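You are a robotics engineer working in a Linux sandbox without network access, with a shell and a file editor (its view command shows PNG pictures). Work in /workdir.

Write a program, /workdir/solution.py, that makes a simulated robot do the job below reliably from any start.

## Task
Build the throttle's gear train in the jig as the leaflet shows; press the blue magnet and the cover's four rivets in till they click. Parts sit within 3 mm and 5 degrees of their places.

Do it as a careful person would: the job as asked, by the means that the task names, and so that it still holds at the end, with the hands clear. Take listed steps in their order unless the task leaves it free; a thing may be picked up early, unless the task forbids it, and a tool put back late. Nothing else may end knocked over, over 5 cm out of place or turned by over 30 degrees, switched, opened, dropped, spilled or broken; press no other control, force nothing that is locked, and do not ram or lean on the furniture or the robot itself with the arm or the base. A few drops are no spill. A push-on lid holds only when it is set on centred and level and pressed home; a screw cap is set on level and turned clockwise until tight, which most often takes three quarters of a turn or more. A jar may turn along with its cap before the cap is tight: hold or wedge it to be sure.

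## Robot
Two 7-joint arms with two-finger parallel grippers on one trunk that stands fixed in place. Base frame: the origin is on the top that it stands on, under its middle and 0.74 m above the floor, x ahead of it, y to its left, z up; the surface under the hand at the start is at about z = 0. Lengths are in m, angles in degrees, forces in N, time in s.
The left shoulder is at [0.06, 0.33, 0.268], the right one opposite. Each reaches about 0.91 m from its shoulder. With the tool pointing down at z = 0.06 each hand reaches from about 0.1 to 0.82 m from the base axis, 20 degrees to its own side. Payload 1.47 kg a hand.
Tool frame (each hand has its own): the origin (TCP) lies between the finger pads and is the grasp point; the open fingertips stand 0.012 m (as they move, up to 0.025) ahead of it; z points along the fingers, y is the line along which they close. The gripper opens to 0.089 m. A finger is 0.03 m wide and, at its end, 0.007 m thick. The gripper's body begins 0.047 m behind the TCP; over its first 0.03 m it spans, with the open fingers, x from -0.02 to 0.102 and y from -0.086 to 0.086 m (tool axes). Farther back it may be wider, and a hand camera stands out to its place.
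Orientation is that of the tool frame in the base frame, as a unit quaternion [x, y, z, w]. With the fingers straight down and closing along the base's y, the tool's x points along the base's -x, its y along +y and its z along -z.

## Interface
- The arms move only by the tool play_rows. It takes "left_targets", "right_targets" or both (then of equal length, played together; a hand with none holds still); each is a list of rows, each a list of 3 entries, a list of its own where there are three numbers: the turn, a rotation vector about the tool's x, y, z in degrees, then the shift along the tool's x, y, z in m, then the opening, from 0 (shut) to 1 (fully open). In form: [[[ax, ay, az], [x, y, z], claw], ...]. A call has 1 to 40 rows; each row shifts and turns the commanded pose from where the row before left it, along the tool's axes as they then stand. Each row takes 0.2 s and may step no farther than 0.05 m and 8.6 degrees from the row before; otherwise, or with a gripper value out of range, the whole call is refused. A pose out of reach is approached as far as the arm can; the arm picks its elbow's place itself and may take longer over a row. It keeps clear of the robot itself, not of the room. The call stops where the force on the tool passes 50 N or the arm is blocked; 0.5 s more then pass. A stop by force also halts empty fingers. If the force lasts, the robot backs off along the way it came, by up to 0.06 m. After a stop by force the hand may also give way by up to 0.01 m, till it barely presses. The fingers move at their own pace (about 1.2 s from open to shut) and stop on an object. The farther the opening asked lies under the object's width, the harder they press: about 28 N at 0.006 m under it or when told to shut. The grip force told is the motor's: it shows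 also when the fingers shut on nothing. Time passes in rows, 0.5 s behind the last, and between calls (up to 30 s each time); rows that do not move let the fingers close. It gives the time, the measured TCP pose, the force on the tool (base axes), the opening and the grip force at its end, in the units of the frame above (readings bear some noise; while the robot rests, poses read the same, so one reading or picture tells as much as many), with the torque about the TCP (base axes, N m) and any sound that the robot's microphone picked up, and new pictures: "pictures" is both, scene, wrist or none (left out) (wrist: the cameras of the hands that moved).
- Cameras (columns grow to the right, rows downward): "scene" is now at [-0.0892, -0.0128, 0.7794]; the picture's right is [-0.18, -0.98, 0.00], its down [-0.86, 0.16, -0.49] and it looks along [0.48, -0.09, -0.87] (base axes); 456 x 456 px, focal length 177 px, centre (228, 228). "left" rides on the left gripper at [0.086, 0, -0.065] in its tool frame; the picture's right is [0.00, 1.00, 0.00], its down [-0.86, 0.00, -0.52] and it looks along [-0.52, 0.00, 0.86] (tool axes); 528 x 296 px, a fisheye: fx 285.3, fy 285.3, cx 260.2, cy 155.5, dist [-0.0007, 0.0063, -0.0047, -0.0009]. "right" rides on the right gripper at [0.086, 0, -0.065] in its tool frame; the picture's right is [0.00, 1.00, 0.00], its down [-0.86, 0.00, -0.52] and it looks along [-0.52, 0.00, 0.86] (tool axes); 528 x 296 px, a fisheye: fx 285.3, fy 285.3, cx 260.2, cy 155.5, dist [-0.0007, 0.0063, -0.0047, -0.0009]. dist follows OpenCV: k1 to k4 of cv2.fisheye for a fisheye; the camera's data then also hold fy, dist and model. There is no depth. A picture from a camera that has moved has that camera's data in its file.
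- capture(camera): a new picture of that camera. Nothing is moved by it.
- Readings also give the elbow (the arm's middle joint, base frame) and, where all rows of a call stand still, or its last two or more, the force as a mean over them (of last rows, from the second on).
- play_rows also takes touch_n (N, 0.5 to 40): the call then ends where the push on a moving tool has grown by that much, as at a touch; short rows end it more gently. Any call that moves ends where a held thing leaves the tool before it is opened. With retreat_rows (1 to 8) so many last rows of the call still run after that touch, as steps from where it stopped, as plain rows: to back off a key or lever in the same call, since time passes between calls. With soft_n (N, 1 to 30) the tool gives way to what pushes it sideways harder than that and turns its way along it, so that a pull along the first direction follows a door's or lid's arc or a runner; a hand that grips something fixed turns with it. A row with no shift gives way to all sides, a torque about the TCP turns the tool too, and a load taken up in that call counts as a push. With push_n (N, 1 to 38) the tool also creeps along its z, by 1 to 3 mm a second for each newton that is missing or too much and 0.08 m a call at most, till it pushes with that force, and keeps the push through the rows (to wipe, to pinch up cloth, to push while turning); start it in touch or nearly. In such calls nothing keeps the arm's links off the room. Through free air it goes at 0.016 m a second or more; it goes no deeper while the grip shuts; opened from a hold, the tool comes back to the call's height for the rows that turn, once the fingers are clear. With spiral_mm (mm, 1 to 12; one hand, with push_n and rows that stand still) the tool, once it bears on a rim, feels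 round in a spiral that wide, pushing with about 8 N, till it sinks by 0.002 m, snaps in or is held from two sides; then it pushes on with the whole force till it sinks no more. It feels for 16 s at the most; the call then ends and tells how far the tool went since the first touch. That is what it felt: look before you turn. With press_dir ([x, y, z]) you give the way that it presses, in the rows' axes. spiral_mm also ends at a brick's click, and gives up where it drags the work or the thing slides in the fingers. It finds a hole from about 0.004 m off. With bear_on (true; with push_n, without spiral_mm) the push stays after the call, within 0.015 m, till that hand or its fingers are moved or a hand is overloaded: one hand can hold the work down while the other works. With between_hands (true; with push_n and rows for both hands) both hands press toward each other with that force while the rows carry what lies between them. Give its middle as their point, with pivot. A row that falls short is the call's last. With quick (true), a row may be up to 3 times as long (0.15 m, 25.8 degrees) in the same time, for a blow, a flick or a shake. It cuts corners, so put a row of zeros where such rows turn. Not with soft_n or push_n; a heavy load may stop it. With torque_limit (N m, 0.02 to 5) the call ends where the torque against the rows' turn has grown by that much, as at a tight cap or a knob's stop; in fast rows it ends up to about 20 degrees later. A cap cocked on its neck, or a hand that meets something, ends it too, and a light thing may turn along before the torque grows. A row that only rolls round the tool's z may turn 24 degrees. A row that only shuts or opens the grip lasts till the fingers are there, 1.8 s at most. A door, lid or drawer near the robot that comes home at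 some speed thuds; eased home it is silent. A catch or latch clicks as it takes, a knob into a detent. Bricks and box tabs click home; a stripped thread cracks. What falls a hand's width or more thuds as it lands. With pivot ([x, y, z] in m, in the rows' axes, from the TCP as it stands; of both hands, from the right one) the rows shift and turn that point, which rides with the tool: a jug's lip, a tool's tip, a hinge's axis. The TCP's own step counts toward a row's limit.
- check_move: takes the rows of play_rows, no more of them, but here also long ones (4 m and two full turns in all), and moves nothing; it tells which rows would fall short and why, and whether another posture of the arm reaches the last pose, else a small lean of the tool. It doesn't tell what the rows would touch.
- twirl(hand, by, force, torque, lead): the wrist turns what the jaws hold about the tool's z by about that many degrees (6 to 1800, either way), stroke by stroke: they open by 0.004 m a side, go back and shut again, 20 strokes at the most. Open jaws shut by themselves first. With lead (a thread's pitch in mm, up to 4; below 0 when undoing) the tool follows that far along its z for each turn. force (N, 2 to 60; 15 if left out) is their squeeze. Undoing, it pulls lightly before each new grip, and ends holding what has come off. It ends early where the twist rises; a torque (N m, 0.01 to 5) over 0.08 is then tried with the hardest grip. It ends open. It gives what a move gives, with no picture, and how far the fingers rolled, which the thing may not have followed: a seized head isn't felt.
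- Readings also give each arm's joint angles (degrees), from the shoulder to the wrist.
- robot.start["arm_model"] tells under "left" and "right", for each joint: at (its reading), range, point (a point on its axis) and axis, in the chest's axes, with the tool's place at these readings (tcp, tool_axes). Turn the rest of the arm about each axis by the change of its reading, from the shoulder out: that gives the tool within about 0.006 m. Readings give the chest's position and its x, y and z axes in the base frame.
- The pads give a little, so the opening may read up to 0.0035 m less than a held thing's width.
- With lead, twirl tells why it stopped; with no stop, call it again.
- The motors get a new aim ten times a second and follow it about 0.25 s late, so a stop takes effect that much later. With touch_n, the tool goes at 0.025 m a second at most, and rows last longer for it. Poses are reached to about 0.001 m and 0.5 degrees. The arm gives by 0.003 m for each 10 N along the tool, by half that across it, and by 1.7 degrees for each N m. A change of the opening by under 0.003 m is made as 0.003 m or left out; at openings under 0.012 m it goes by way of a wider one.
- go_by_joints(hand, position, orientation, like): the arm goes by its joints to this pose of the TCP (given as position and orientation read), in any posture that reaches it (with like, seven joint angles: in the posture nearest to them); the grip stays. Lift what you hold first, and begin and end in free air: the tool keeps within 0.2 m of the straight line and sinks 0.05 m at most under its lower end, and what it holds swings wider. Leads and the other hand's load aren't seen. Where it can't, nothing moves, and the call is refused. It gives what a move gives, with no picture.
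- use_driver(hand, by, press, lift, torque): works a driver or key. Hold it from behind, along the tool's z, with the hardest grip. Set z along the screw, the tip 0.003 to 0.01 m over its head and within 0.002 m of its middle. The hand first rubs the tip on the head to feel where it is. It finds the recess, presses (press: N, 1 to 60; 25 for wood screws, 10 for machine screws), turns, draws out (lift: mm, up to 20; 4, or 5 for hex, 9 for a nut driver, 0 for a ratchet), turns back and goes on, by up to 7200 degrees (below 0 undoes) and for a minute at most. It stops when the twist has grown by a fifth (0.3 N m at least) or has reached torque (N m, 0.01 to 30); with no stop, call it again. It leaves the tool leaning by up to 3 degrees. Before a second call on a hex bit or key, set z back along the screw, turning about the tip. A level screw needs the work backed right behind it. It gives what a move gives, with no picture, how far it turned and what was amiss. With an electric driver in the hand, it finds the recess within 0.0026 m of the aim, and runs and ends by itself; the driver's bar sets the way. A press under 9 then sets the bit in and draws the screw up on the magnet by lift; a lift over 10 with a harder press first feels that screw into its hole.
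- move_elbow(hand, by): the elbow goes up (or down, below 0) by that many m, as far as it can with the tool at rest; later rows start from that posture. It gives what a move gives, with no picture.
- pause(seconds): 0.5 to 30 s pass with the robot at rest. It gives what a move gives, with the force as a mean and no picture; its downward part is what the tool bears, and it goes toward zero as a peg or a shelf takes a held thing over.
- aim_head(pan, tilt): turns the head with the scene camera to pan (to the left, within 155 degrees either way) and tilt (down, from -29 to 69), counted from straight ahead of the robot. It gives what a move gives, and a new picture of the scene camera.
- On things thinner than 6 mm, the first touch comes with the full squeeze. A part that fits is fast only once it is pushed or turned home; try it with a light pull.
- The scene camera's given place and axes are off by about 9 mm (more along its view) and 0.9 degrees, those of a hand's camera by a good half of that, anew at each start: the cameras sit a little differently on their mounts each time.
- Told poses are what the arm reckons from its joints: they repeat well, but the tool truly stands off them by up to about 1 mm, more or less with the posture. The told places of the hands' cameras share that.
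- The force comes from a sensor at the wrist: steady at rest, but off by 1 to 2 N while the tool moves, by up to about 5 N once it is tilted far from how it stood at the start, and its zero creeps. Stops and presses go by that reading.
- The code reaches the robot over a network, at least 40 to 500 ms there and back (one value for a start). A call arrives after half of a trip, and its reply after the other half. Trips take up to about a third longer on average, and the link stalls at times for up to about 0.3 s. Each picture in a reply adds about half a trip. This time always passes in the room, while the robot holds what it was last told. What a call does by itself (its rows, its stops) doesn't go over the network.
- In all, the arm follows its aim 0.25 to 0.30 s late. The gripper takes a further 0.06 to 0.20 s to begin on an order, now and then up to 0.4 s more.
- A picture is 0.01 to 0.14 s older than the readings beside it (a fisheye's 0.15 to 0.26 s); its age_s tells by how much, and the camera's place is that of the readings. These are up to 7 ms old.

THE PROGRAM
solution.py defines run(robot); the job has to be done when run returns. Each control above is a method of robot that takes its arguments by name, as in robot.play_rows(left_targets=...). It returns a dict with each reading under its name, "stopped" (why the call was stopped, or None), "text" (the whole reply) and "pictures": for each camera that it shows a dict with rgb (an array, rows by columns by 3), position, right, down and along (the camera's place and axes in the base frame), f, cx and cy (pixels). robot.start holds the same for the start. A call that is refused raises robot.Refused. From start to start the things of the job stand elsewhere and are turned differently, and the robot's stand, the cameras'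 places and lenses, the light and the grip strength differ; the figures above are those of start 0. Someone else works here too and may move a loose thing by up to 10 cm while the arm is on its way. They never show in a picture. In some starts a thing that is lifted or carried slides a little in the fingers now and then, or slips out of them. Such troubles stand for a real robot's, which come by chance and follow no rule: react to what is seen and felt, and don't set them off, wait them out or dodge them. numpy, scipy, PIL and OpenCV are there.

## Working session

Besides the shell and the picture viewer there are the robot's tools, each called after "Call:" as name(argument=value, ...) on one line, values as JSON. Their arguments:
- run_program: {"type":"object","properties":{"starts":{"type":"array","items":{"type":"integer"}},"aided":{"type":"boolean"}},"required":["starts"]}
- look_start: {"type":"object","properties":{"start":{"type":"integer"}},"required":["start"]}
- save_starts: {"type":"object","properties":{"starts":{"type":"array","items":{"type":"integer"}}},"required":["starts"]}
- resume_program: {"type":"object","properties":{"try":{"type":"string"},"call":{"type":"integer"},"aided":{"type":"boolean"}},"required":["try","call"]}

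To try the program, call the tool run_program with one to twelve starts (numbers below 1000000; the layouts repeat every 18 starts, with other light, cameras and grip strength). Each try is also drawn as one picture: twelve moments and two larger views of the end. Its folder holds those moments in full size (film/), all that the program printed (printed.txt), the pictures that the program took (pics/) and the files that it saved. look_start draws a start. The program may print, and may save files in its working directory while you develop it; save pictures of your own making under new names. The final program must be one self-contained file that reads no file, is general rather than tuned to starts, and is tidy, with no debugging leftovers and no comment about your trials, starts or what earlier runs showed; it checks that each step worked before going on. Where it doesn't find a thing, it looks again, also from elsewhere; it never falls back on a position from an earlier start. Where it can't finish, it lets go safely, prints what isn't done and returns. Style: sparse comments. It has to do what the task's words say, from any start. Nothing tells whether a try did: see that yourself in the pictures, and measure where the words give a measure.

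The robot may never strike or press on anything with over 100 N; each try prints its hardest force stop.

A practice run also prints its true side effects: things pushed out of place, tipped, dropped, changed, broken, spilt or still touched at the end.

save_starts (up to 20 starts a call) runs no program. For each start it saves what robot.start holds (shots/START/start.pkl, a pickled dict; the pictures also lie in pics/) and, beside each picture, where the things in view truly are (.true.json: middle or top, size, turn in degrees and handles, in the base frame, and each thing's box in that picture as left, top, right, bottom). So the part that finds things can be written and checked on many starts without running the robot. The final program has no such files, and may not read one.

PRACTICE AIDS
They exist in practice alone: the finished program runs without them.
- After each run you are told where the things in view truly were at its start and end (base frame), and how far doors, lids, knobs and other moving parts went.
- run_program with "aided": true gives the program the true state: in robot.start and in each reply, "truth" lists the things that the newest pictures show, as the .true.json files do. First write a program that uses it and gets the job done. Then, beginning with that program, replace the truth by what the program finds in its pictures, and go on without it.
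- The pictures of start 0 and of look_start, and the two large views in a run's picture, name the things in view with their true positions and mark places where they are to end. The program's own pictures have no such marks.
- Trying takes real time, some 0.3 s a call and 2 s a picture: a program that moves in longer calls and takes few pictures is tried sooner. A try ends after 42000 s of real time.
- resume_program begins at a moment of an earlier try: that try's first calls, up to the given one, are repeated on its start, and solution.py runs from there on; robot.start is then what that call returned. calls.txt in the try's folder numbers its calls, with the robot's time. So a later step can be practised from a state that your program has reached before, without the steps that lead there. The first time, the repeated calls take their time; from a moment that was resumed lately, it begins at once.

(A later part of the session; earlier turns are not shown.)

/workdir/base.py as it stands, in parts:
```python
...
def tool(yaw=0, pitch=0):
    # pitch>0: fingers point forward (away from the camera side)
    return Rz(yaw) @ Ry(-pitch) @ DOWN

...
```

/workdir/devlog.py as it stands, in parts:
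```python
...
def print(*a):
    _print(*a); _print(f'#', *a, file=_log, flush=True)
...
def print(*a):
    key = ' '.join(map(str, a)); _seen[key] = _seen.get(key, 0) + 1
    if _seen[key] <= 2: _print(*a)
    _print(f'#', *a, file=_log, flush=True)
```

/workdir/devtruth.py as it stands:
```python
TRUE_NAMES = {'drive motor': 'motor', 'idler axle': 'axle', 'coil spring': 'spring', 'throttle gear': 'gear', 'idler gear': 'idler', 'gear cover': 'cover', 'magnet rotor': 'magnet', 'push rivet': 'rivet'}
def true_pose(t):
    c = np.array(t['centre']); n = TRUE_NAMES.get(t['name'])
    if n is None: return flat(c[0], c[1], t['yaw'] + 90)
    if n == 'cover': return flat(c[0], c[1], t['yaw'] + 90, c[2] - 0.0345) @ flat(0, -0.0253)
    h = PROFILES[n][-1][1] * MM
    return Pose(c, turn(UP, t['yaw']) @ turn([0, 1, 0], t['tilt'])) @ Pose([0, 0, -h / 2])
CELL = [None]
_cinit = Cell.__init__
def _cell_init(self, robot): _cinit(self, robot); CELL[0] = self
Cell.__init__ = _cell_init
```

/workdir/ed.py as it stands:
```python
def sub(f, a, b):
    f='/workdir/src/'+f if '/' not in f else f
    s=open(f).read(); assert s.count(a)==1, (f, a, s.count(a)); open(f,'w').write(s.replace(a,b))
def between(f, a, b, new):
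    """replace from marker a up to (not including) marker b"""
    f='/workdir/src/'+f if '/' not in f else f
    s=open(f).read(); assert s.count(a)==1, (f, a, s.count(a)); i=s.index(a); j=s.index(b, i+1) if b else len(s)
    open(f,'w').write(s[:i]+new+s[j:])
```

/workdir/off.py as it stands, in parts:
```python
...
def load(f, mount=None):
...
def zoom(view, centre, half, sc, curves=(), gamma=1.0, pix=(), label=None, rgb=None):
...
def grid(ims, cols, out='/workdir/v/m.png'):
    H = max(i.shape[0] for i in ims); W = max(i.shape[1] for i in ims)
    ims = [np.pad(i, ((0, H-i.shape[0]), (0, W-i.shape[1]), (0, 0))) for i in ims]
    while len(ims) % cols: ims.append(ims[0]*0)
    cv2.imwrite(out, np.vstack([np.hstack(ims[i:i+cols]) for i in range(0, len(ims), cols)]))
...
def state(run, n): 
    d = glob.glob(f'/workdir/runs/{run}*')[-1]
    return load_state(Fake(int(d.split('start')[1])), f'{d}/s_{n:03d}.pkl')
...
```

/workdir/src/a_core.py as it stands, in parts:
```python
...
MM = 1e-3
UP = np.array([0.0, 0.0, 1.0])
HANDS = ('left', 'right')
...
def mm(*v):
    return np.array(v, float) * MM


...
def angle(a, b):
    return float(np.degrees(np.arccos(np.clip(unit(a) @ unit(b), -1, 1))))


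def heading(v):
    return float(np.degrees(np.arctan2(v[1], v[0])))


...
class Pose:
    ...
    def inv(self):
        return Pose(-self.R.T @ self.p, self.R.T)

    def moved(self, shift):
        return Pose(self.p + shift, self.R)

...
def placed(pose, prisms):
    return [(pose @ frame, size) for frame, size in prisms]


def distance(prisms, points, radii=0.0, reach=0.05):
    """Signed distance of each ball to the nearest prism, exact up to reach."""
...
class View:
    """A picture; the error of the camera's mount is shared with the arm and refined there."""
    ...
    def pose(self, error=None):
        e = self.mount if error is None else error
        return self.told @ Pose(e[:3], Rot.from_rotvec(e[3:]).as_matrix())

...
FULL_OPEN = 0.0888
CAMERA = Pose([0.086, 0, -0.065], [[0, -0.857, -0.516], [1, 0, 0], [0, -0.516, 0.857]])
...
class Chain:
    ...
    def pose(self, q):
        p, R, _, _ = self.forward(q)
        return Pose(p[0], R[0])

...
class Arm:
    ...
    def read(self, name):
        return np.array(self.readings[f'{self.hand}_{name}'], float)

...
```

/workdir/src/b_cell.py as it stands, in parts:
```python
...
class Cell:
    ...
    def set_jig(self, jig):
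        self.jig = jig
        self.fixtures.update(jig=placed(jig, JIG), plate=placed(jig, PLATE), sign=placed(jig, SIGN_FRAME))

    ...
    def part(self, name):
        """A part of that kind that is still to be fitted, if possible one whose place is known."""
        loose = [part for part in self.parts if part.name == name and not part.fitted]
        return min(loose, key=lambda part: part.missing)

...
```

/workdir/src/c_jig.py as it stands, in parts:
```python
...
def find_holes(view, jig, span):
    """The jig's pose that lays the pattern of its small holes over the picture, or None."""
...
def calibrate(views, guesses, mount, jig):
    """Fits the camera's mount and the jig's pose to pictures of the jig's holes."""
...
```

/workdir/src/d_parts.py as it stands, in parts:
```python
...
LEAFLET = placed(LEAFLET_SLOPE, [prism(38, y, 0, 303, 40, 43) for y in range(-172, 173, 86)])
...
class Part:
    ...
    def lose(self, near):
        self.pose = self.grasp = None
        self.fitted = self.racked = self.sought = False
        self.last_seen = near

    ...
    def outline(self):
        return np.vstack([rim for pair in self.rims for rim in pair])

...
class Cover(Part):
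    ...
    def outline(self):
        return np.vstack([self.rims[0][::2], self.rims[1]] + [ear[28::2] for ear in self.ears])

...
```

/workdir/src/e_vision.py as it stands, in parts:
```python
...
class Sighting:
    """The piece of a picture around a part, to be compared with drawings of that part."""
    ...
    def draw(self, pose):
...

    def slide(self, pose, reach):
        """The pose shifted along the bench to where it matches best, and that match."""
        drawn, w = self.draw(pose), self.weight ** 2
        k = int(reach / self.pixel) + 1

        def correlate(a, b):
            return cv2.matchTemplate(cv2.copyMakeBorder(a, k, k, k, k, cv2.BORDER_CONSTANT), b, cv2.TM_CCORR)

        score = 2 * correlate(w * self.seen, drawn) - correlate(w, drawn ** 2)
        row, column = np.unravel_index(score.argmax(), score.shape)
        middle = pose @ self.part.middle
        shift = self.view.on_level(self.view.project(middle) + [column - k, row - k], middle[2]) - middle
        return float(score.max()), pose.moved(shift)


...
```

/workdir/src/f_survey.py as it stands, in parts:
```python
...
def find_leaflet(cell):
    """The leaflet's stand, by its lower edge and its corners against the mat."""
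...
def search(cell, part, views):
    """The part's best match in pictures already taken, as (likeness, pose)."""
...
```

View /workdir/v/n.png

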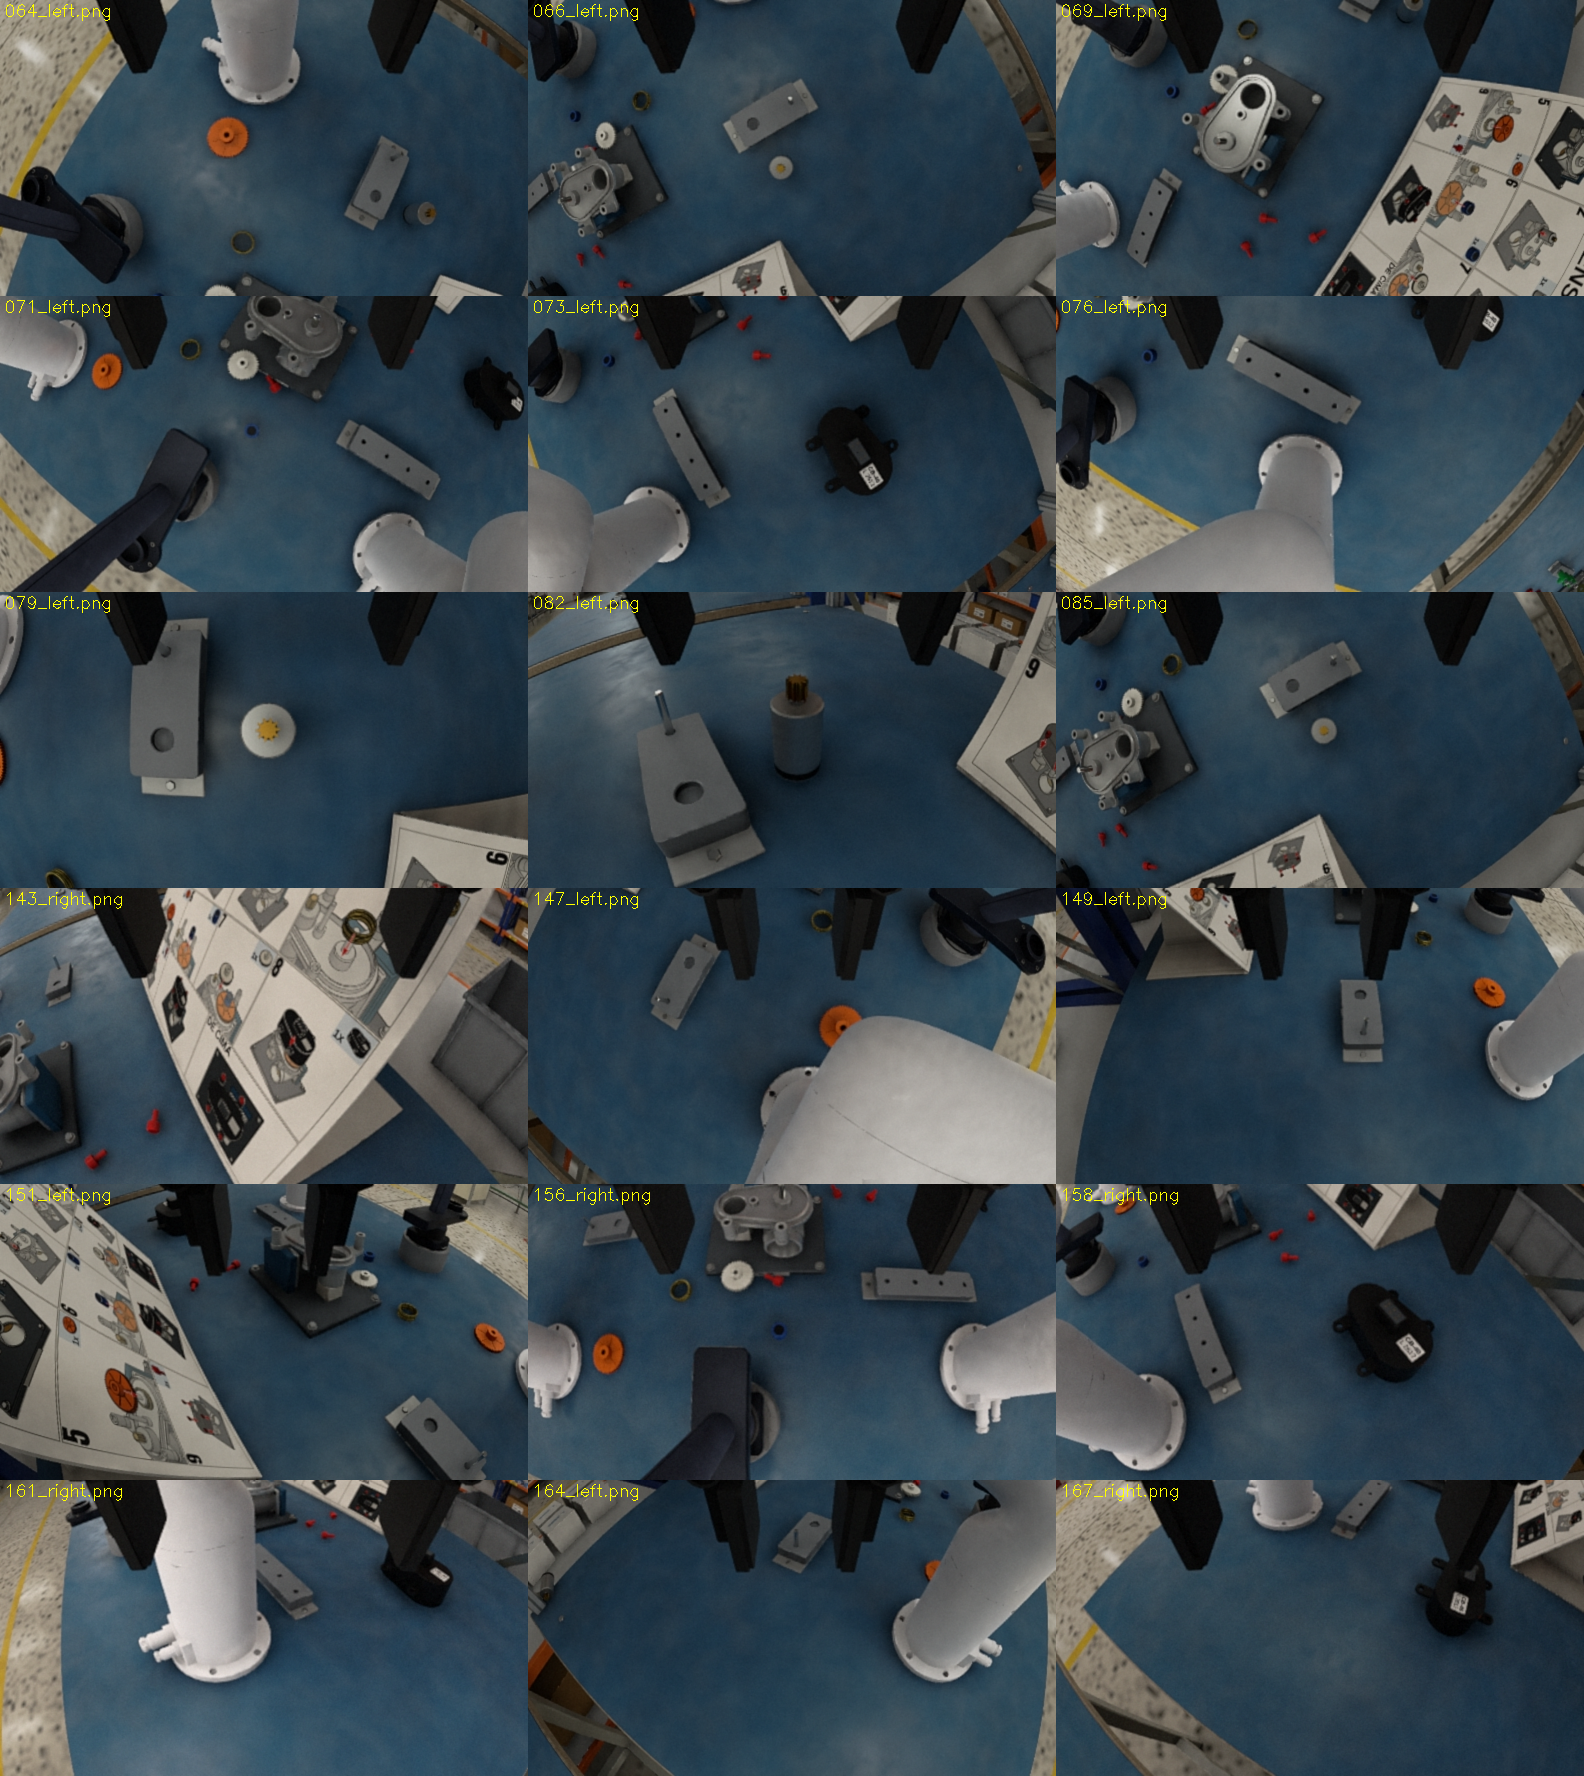

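View /workdir/runs/052_start2023/film.png

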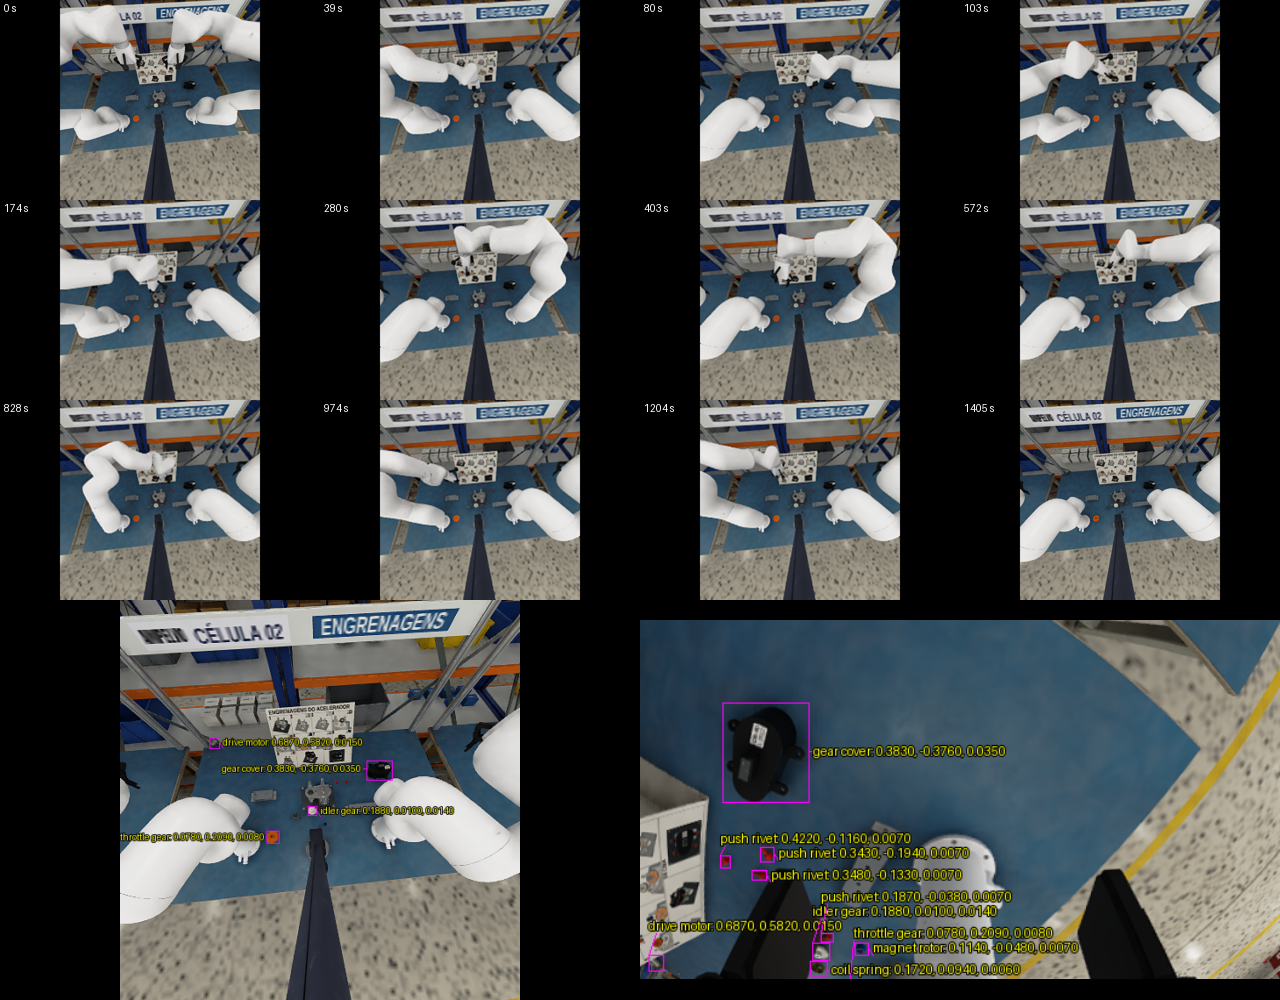

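```bash
cd /workdir && python3 - <<'E'
import glob,cv2,numpy as np
F=sorted(glob.glob('runs/052_start2023/pics/*.png'))
fs=[f for f in F if 86<int(f.split('/')[-1][:3])<137]+F[-9:]
print(len(F),[f.split('/')[-1][:-4] for f in fs])
fs=fs[:9]+fs[-9:]
ims=[cv2.imread(f)[::-1,::-1].copy() for f in fs]
for i,f in zip(ims,fs): cv2.putText(i,f.split('/')[-1],(4,16),0,0.55,(0,255,255),1)
while len(ims)%3: ims.append(ims[0]*0)
cv2.imwrite('v/n.png',np.vstack([np.hstack(ims[i:i+3]) for i in range(0,len(ims),3)]))
E
sed -n 100,125p runs/052_start2023/calls.txt | tr '\n' ';'
```

```text
145 ['087_left', '089_left', '093_left', '097_left', '104_left', '108_left', '117_right', '121_right', '124_right', '129_right', '133_right', '136_right', '410_left', '413_left', '415_left', '419_left', '421_left', '424_left', '426_left', '430_left', '432_left']
100 246.7 s play_rows;101 252.3 s go_by_joints;102 254.0 s go_by_joints;103 254.1 s capture;104 256.9 s go_by_joints;105 261.0 s go_by_joints;106 261.1 s capture;107 268.1 s go_by_joints;108 270.2 s go_by_joints;109 270.3 s capture;110 274.0 s go_by_joints;111 274.1 s capture;112 279.7 s go_by_joints;113 279.8 s capture;114 287.1 s go_by_joints;115 287.2 s capture;116 293.9 s go_by_joints;117 297.5 s go_by_joints;118 297.6 s capture;119 302.4 s go_by_joints;120 302.5 s capture;121 309.0 s go_by_joints;122 309.1 s capture;123 315.3 s go_by_joints;124 317.6 s go_by_joints;125 319.6 s go_by_joints;
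```

View /workdir/v/n.png

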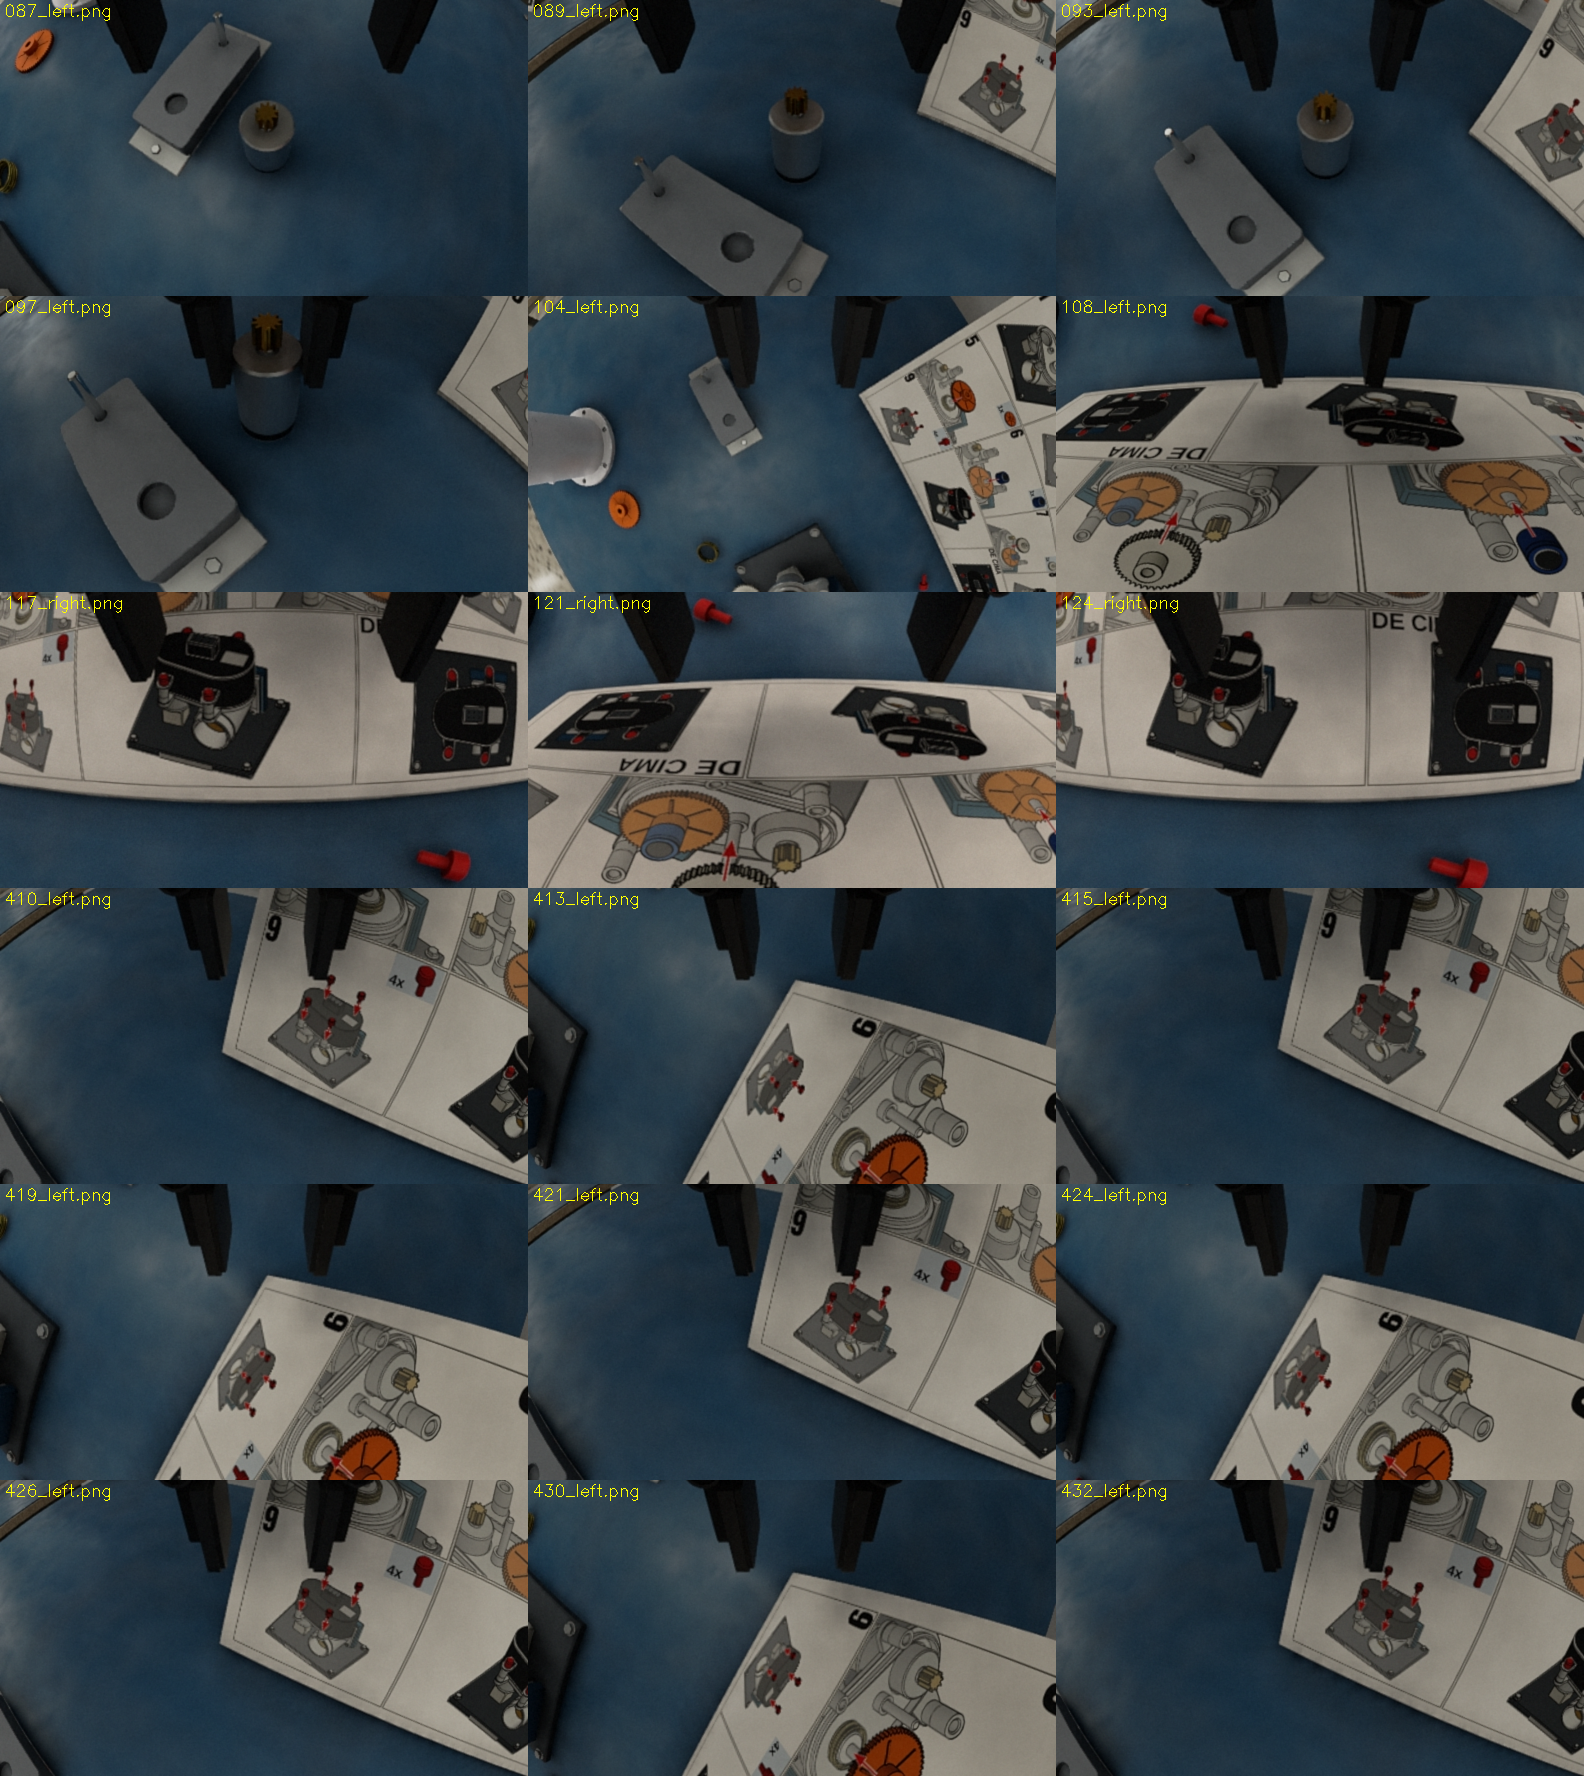

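```bash
cd /workdir && cat > t70.py <<'E'
from off import *
import off, json
off.note=lambda *a: None
d='runs/052_start2023'
cell=state('049_start1069',int(sorted(glob.glob('runs/049_start1069/s_*.pkl'))[0][-7:-4]))
M={h:np.zeros(6) for h in HANDS}; V=[]
for f in sorted(glob.glob(d+'/pics/*.png'))[3:]:
    n=int(f.split('/')[-1][:3]); h=f.split('_')[-1][:-4]
    p=json.load(open(f[:-3]+'json')); p['rgb']=cv2.imread(f)[...,::-1].copy(); v=View(p,M[h]); v.name=f.split('/')[-1][:-4]; v.n=n; v.hand=h
    v.tool=v.told@CAMERA.inv(); v.width=0.033 if h=='left' and n>100 else FULL_OPEN; V.append(v)
for h in HANDS:
    vs=[v for v in V if v.hand==h and v.n<60][:7]
    g=find_holes(vs[0],cell.jig,12); jig,gs,_=calibrate(vs[:1],[g],M[h],g.moved(-UP*g.p[2]))
    gs+=[find_holes(v,jig,2) for v in vs[1:]]; vs=[v for v,g in zip(vs,gs) if g]; gs=[g for g in gs if g]
    jig,_,miss=calibrate(vs,gs,M[h],jig); print(h,len(vs),miss,jig.p)
cell.set_jig(jig); cell.views=[v for v in V if 63<v.n<78]
sc,leaf=find_leaflet(cell); print('leaflet',sc,leaf.p,heading(leaf.R[:,0])); cell.fixtures['leaflet']=placed(leaf,LEAFLET)
for v in V: v.shades=None
pickle.dump(([dict(v.__dict__, told=(v.told.p,v.told.R), tool=(v.tool.p,v.tool.R)) for v in V],(jig.p,jig.R),(leaf.p,leaf.R)),open('/tmp/2023.pkl','wb'))
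E
cat > t71.py <<'E'
from off import *
import off
off.note=lambda *a: None
cell=state('049_start1069',int(sorted(glob.glob('runs/049_start1069/s_*.pkl'))[0][-7:-4]))
D,jig,leaf=pickle.load(open('/tmp/2023.pkl','rb')); V=[]
for d in D:
    v=View.__new__(View); v.__dict__.update(d,told=Pose(*d['told']),tool=Pose(*d['tool'])); V.append(v)
cell.set_jig(Pose(*jig)); leaf=Pose(*leaf); cell.fixtures['leaflet']=placed(leaf,LEAFLET)
motor=cell.part('motor'); motor.lose(motor.pose.p)
if __name__=='__main__':
  ims=[]
  for v in V:
    if v.n>100 and (v.n<125 or v.n%3==0):
        s,p=search(cell,motor,[v])
        if s>0.4:
            print(v.name,round(s,2),np.round(leaf.inv()@(p@motor.middle)/MM),round(angle(p.axis,UP)),'in leaflet',round(distance(cell.fixtures['leaflet'],p@motor.outline()).min()/MM,1),'share',round(Sighting(cell,v,motor,p).share,2),flush=True)
            ims.append(zoom(v,p@motor.middle,70,2,curves=[p@motor.outline()],label=f'{v.name} {s:.2f}'))
  if ims: grid(ims[:15],5)
E
python3 t70.py && timeout 500 python3 t71.py
```

```text
left 7 0.2611878357964739 [ 0.26 -0.05  0.  ]
right 7 0.3068077856678959 [ 0.26 -0.05  0.  ]
leaflet 11.643195152282715 [ 0.56 -0.02  0.  ] 0.021841633449546937
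104_left 0.6 [-59. -15.  15.] 90 in leaflet -34.3 share 0.27
117_right 0.75 [-57. -41.  15.] 90 in leaflet -17.5 share 0.55
124_right 0.75 [-55. -37.  15.] 90 in leaflet -23.6 share 0.53
138_right 0.74 [-55. -32.  15.] 90 in leaflet -24.6 share 0.5
204_right 0.68 [  24. -208.   15.] 90 in leaflet -5.7 share 0.95
243_right 0.62 [-68. -30.  15.] 90 in leaflet -18.3 share 0.67
276_left 0.68 [ -65. -209.   15.] 90 in leaflet -14.4 share 0.49
303_left 0.67 [-61.  45.  15.] 90 in leaflet -23.0 share 0.31
345_left 0.69 [ 72. 613.  32.] 0 in leaflet 50.0 share 0.78
360_left 0.58 [-161.  632.   32.] 180 in leaflet 50.0 share 1.0
```

View /workdir/v/m.png

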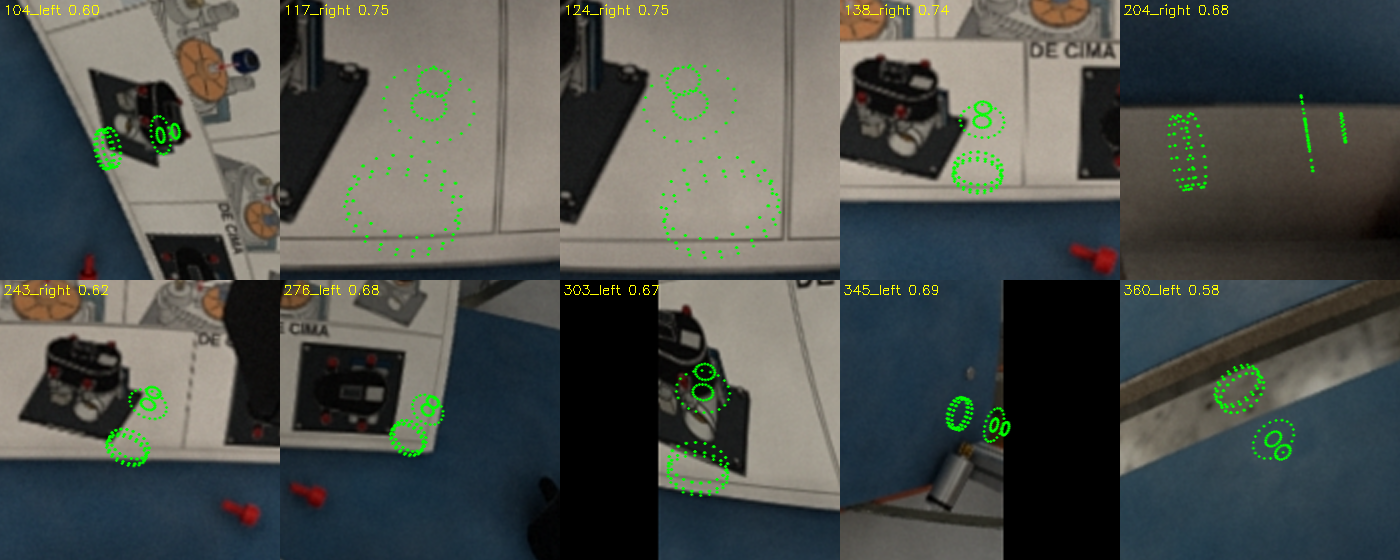

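```bash
cd /workdir && cat t41.py; cat t60.py; grep -h "# inspect" runs/04[2-9]*/log.txt | awk '{print $3, $4}' | sort | awk '{a[$1]=a[$1]" "$2; n[$1]++} END {for (k in a) print k, n[k], substr(a[k],1,110)}'
```

```text
# regression of close fits: t41.py out.pkl name...
from off import *
from multiprocessing import Pool
def cases(name):
    out=[]
    for d in sorted(x for p in ('03','042') for x in glob.glob(f'runs/{p}*')):
        run=d.split('/')[1]; st=None; last=[]
        for l in open(d+'/log.txt'):
            w=l.split()
            if w[0].isdigit(): last=last[-1:]+[int(w[0])] if 'taken' in l else last
            elif w[:2]==['#','STATE']: st=int(w[2])
            elif w[:3]==['#','inspect',name]: out.append((name,run,st,last))
    return out
def one(c):
    name,run,st,last=c
    try:
        cell=state(run,st); views=[vw(run,k) for k in last]
        def truth_of(v,c,name=name):
            T=[t for t in v.truth or [] if TRUE_NAMES.get(t['name'])==name]
            return min(T,key=lambda t:norm(np.array(t['centre'])-c))
        t=truth_of(views[-1],views[-1].told@mm(0,0,170)); t0=truth_of(views[0],np.array(t['centre'])); c=np.array(t['centre'])
        if norm(c-t0['centre'])>0.003 or norm(c-views[-1].told@mm(0,0,170))>0.06: return None
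        part=min((p for p in cell.parts if p.name==name and not p.fitted),key=lambda p:1 if p.pose is None else norm(p.pose.p-t['centre']))
        for o in cell.parts:
            if o is not part and not o.fitted and o.pose is not None and o.name in('gear','cover','magnet'):
                try: o.pose=true_pose(truth_of(views[0],o.pose.p,o.name))
                except ValueError: pass
        score,pose=locate(cell,part,views,c+mm(3,-3,0))
        e=(pose@(part.middle if part.profile else mm(0,25.3,34.5))-c)/MM
        return (name,run,last[-1]),(score,norm(e[:2]),e[2],angle(pose.axis,UP),t['tilt'])
    except Exception as ex: return None
if __name__=='__main__':
    cs=[c for n in sys.argv[2:] for c in cases(n)[::3 if n=='rivet' else 1]]
    with Pool(2) as p: R=dict(r for r in p.map(one,cs,4) if r)
    pickle.dump(R,open(sys.argv[1],'wb')); print(len(R))
    for k,v in R.items():
        if v[1]>3.2 or abs(v[2])>2 or abs(v[3]-v[4])>4: print(k,np.round(v,2))
# replay the vision of fallen parts: t60.py run state name seek_views inspect_pairs...
import sys
exec(open('off.py').read())
def show(tag,cell,part,views,score,pose):
    cell.readings['truth']=[t for v in views for t in v.truth or []]
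    print('  ',tag,round(float(score),2),pose is not None and versus(cell,part,pose), pose is not None and np.round(cell.jig.inv()@(pose@part.middle)/MM),flush=True)
def replay(run,name,lo,hi):
    L=open(f'runs/{run}/log.txt').read().split('\n'); cell=None; looks=[]; seeks=[]
    for l in L:
        w=l.split()
        if not w: continue
        if w[:2]==['#','STATE'] and int(w[2])<=hi:
            st=int(w[2])
            if st>=lo or cell is None or True: cell=state(run,st); part=[p for p in cell.parts if p.name==name][0]; part.fitted=False
        if not w[0].isdigit() or not lo<=int(w[0])<=hi or 'taken' not in l: continue
        v=vw(run,int(w[0]))
        if 'seek' in l:
            part.lose(None); seeks=seeks[-2:]+[v]; sc,pose=search(cell,part,seeks); show(v.name,cell,part,seeks,sc,pose); looks=[]
            if sc>0.55: part.pose=pose
        elif 'look_at<inspect' in l:
            looks.append(v)
            if len(looks)==2:
                ts=[t for t in v.truth or [] if TRUE_NAMES.get(t['name'])==name]
                if part.pose is None: part.pose=on_spot(part,np.eye(3),v.on_level(v.centre,0.01))
                sc,pose=measure(cell,part,looks); show(v.name,cell,part,looks,sc,pose); looks=[]
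                if sc>0.55: part.pose=pose
for a in sys.argv[1:]:
    run,name,lo,hi=a.split(':'); print(a); replay(run,name,int(lo),int(hi))
idler 70  0.76 0.76 0.76 0.77 0.77 0.77 0.77 0.77 0.77 0.78 0.78 0.78 0.78 0.78 0.78 0.78 0.78 0.79 0.79 0.79 0.79 0.8 
motor 100  0 0 0 0 0 0 0.01 0.02 0.02 0.04 0.22 0.25 0.32 0.33 0.42 0.46 0.48 0.48 0.49 0.49 0.49 0.5 0.52 0.55 0.55 0.5
axle 169  0.0 0.0 0.0 0.0 0.0 0.0 0.0 0.0 0.0 0.0 0.0 0.0 0.0 0.0 0.0 0.0 0.0 0.0 0.0 0.0 0.0 0.0 0.0 0.0 0.0 0.0 0.0 0
magnet 43  0.0 0.13 0.86 0.88 0.89 0.9 0.9 0.91 0.91 0.91 0.91 0.91 0.91 0.92 0.92 0.92 0.93 0.93 0.93 0.93 0.93 0.94 0.
gear 40  0.95 0.96 0.96 0.96 0.96 0.96 0.96 0.96 0.96 0.97 0.97 0.97 0.97 0.97 0.97 0.97 0.97 0.97 0.97 0.97 0.97 0.97
spring 39  0.87 0.89 0.89 0.89 0.89 0.89 0.89 0.9 0.9 0.9 0.9 0.9 0.9 0.9 0.9 0.9 0.9 0.9 0.91 0.91 0.91 0.91 0.91 0.91 
cover 37  0 0.64 0.94 0.94 0.94 0.94 0.95 0.95 0.95 0.95 0.95 0.95 0.95 0.95 0.95 0.95 0.95 0.95 0.96 0.96 0.96 0.96 0.
rivet 220  0.87 0.9 0.9 0.91 0.91 0.91 0.91 0.92 0.92 0.92 0.92 0.92 0.92 0.92 0.92 0.92 0.92 0.92 0.92 0.92 0.93 0.93 0
```

```bash
cd /workdir && python3 - <<'E'
from ed import *
sub('e_vision.py','''    def slide(self, pose, reach):
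''','''    def spill(self, pose):
        """How much of the part's colours shows all around it, where no known thing accounts for them."""
        drawn = (self.draw(pose).max(2) > 0.1).astype(np.uint8)
        near, far = (cv2.dilate(drawn, np.ones((3, 3)), iterations=int(gap / self.pixel) + 1) for gap in mm(2, 7))
        return (self.seen * self.weight).max(2)[far > near].sum() / ((far > near).sum() + 1)

    def slide(self, pose, reach):
''')
E
sed -e 's/return (name,run,last\[-1\]),(score,norm(e\[:2\]),e\[2\],angle(pose.axis,UP),t\[.tilt.\])/S=[Sighting(cell,v,part,pose) for v in views]; return (name,run,last[-1]),(score,norm(e[:2]),e[2],angle(pose.axis,UP),t["tilt"],max(s.spill(pose) for s in S),min(s.spill(pose) for s in S),distance(cell.fixtures["leaflet"],pose@part.outline()).min()*1e3)/' -e "s/for p in ('03','042')/for p in ('03','04')/" -e 's/^from multiprocessing import Pool/from multiprocessing import Pool\ncv2.setNumThreads(1)/' t41.py > t72.py
sed -i "s/'share',round(Sighting(cell,v,motor,p).share,2)/'share',round(Sighting(cell,v,motor,p).share,2),'spill',round(Sighting(cell,v,motor,p).spill(p),2)/" t71.py
export OMP_NUM_THREADS=1 OPENBLAS_NUM_THREADS=1; timeout 200 python3 t71.py; (nohup python3 t72.py /tmp/sp.pkl motor axle idler cover > /tmp/t72.out 2>&1 &); for i in $(seq 45); do [ -f /tmp/sp.pkl ] && break; sleep 10; done; cat /tmp/t72.out | cut -c1-150
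```

```text
104_left 0.6 [-59. -15.  15.] 90 in leaflet -34.3 share 0.27 spill 0.03
117_right 0.75 [-57. -41.  15.] 90 in leaflet -17.5 share 0.55 spill 0.04
124_right 0.75 [-55. -37.  15.] 90 in leaflet -23.6 share 0.53 spill 0.03
138_right 0.74 [-55. -32.  15.] 90 in leaflet -24.6 share 0.5 spill 0.04
204_right 0.68 [  24. -208.   15.] 90 in leaflet -5.7 share 0.95 spill 0.37
243_right 0.62 [-68. -30.  15.] 90 in leaflet -18.3 share 0.67 spill 0.05
276_left 0.68 [ -65. -209.   15.] 90 in leaflet -14.4 share 0.49 spill 0.01
303_left 0.67 [-61.  45.  15.] 90 in leaflet -23.0 share 0.31 spill 0.02
345_left 0.69 [ 72. 613.  32.] 0 in leaflet 50.0 share 0.78 spill 0.07
360_left 0.58 [-161.  632.   32.] 180 in leaflet 50.0 share 1.0 spill 0.59
Traceback (most recent call last):
  File "/workdir/t72.py", line 34, in <module>
    cs=[c for n in sys.argv[2:] for c in cases(n)[::3 if n=='rivet' else 1]]
                                         ~~~~~^^^
  File "/workdir/t72.py", line 9, in cases
    for l in open(d+'/log.txt'):
             ~~~~^^^^^^^^^^^^^^
FileNotFoundError: [Errno 2] No such file or directory: 'runs/045_start2002/log.txt'
```

```bash
cd /workdir && python3 - <<'E'
s=open('t72.py').read()
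s=s.replace("for x in glob.glob(f'runs/{p}*'))","for x in glob.glob(f'runs/{p}*') if glob.glob(x+'/log.txt'))")
s=s.replace('.min()*1e3)','.min()*1e3,sum((s.draw(pose)*s.weight*s.seen)[...,0].sum() for s in S),sum((s.draw(pose)*s.weight)[...,0].sum() for s in S))')
open('t72.py','w').write(s)
E
export OMP_NUM_THREADS=1 OPENBLAS_NUM_THREADS=1; (nohup python3 t72.py /tmp/sp.pkl motor axle idler cover > /tmp/t72.out 2>&1 &); sleep 5; for i in $(seq 56); do pgrep -f t72.py >/dev/null || break; sleep 10; done; cat /tmp/t72.out | cut -c1-150 | head -40
```

```text
331
('motor', '043_start1014', 185) [  0.07  29.25   0.   180.     0.     0.13   0.11  50.     0.    10.56]
('motor', '047_start1075', 64) [   0.75    4.44   -0.      0.      0.      0.21    0.09   50.    827.51 1076.11]
('axle', '032_start28', 220) [   0.97    0.98    2.13   86.63   90.      0.      0.     50.   1072.23 1201.05]
('axle', '043_start1003', 120) [  0.    23.67 -20.    90.     0.     0.01   0.01  50.     4.55 519.5 ]
('axle', '043_start1003', 306) [  0.82   7.59   0.49  15.57   0.     0.11   0.    50.   192.92 350.27]
('axle', '043_start1003', 341) [  0.36   9.12 -20.    90.     0.     0.04   0.01  50.   155.27 220.85]
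('axle', '043_start1003', 369) [  0.82   8.25  -0.76  15.25   0.     0.14   0.01  50.   198.84 341.4 ]
('axle', '043_start1003', 390) [  0.81   7.35  -0.16  14.6    0.     0.13   0.01  50.   203.33 349.41]
('axle', '046_start1000', 214) [  0.23  17.64 -20.    90.     0.     0.17   0.17  50.   235.86 236.15]
('axle', '046_start1000', 218) [  0.25   8.98 -20.    90.     0.     0.15   0.12  50.   234.94 277.48]
```

```bash
cd /workdir && python3 - <<'E'
import pickle,numpy as np
np.set_printoptions(precision=2,suppress=True,linewidth=160)
R=pickle.load(open('/tmp/sp.pkl','rb'))
for n in ('motor','axle','idler','cover'):
    A=np.array([v for k,v in R.items() if k[0]==n and v[0]>0.55]); print(n,len(A))
    for t,c in (('score',A[:,0]),('max spill',A[:,5]),('min spill',A[:,6]),('leaflet',A[:,7]),('first colour',A[:,8]/(A[:,9]+1e-6)),('area',A[:,9])): print('  ',t,np.percentile(c,[0,2,10,50,90,98,100]))
E
```

```text
motor 101
   score [0.58 0.72 0.8  0.85 0.89 0.9  0.92]
   max spill [0.01 0.04 0.09 0.15 0.24 0.27 0.31]
   min spill [0.   0.   0.   0.05 0.11 0.16 0.2 ]
   leaflet [-2.88 43.13 50.   50.   50.   50.   50.  ]
   first colour [0.52 0.55 0.64 0.73 0.8  0.83 0.84]
   area [ 405.1   605.89  903.76 1039.22 1172.76 1265.33 1355.  ]
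axle 68
   score [0.72 0.73 0.76 0.93 0.97 0.97 0.98]
   max spill [0.   0.   0.   0.06 0.14 0.2  0.22]
   min spill [0.   0.   0.   0.   0.01 0.02 0.03]
   leaflet [-2.49 12.31 49.67 50.   50.   50.   50.  ]
   first colour [0.4  0.41 0.46 0.85 0.9  0.93 0.95]
   area [ 245.58  343.02  371.28 1162.86 1359.83 1507.06 1513.59]
idler 89
   score [0.97 0.97 0.98 0.99 0.99 0.99 0.99]
   max spill [0.   0.   0.   0.02 0.06 0.1  0.1 ]
   min spill [0.   0.   0.   0.   0.03 0.04 0.05]
   leaflet [31.42 32.24 49.92 50.   50.   50.   50.  ]
   first colour [0.93 0.94 0.95 0.97 0.99 0.99 0.99]
   area [4817.56 5192.16 6164.65 7280.38 8260.88 8616.02 9224.03]
cover 68
   score [0.95 0.95 0.96 0.96 0.97 0.97 0.98]
   max spill [0.01 0.01 0.02 0.05 0.11 0.14 0.2 ]
   min spill [0.   0.   0.   0.02 0.05 0.06 0.08]
   leaflet [22.92 50.   50.   50.   50.   50.   50.  ]
   first colour [0.91 0.91 0.92 0.93 0.95 0.96 0.96]
   area [ 9846.22 20494.66 22693.36 24790.18 26609.34 27823.41 29711.19]
```

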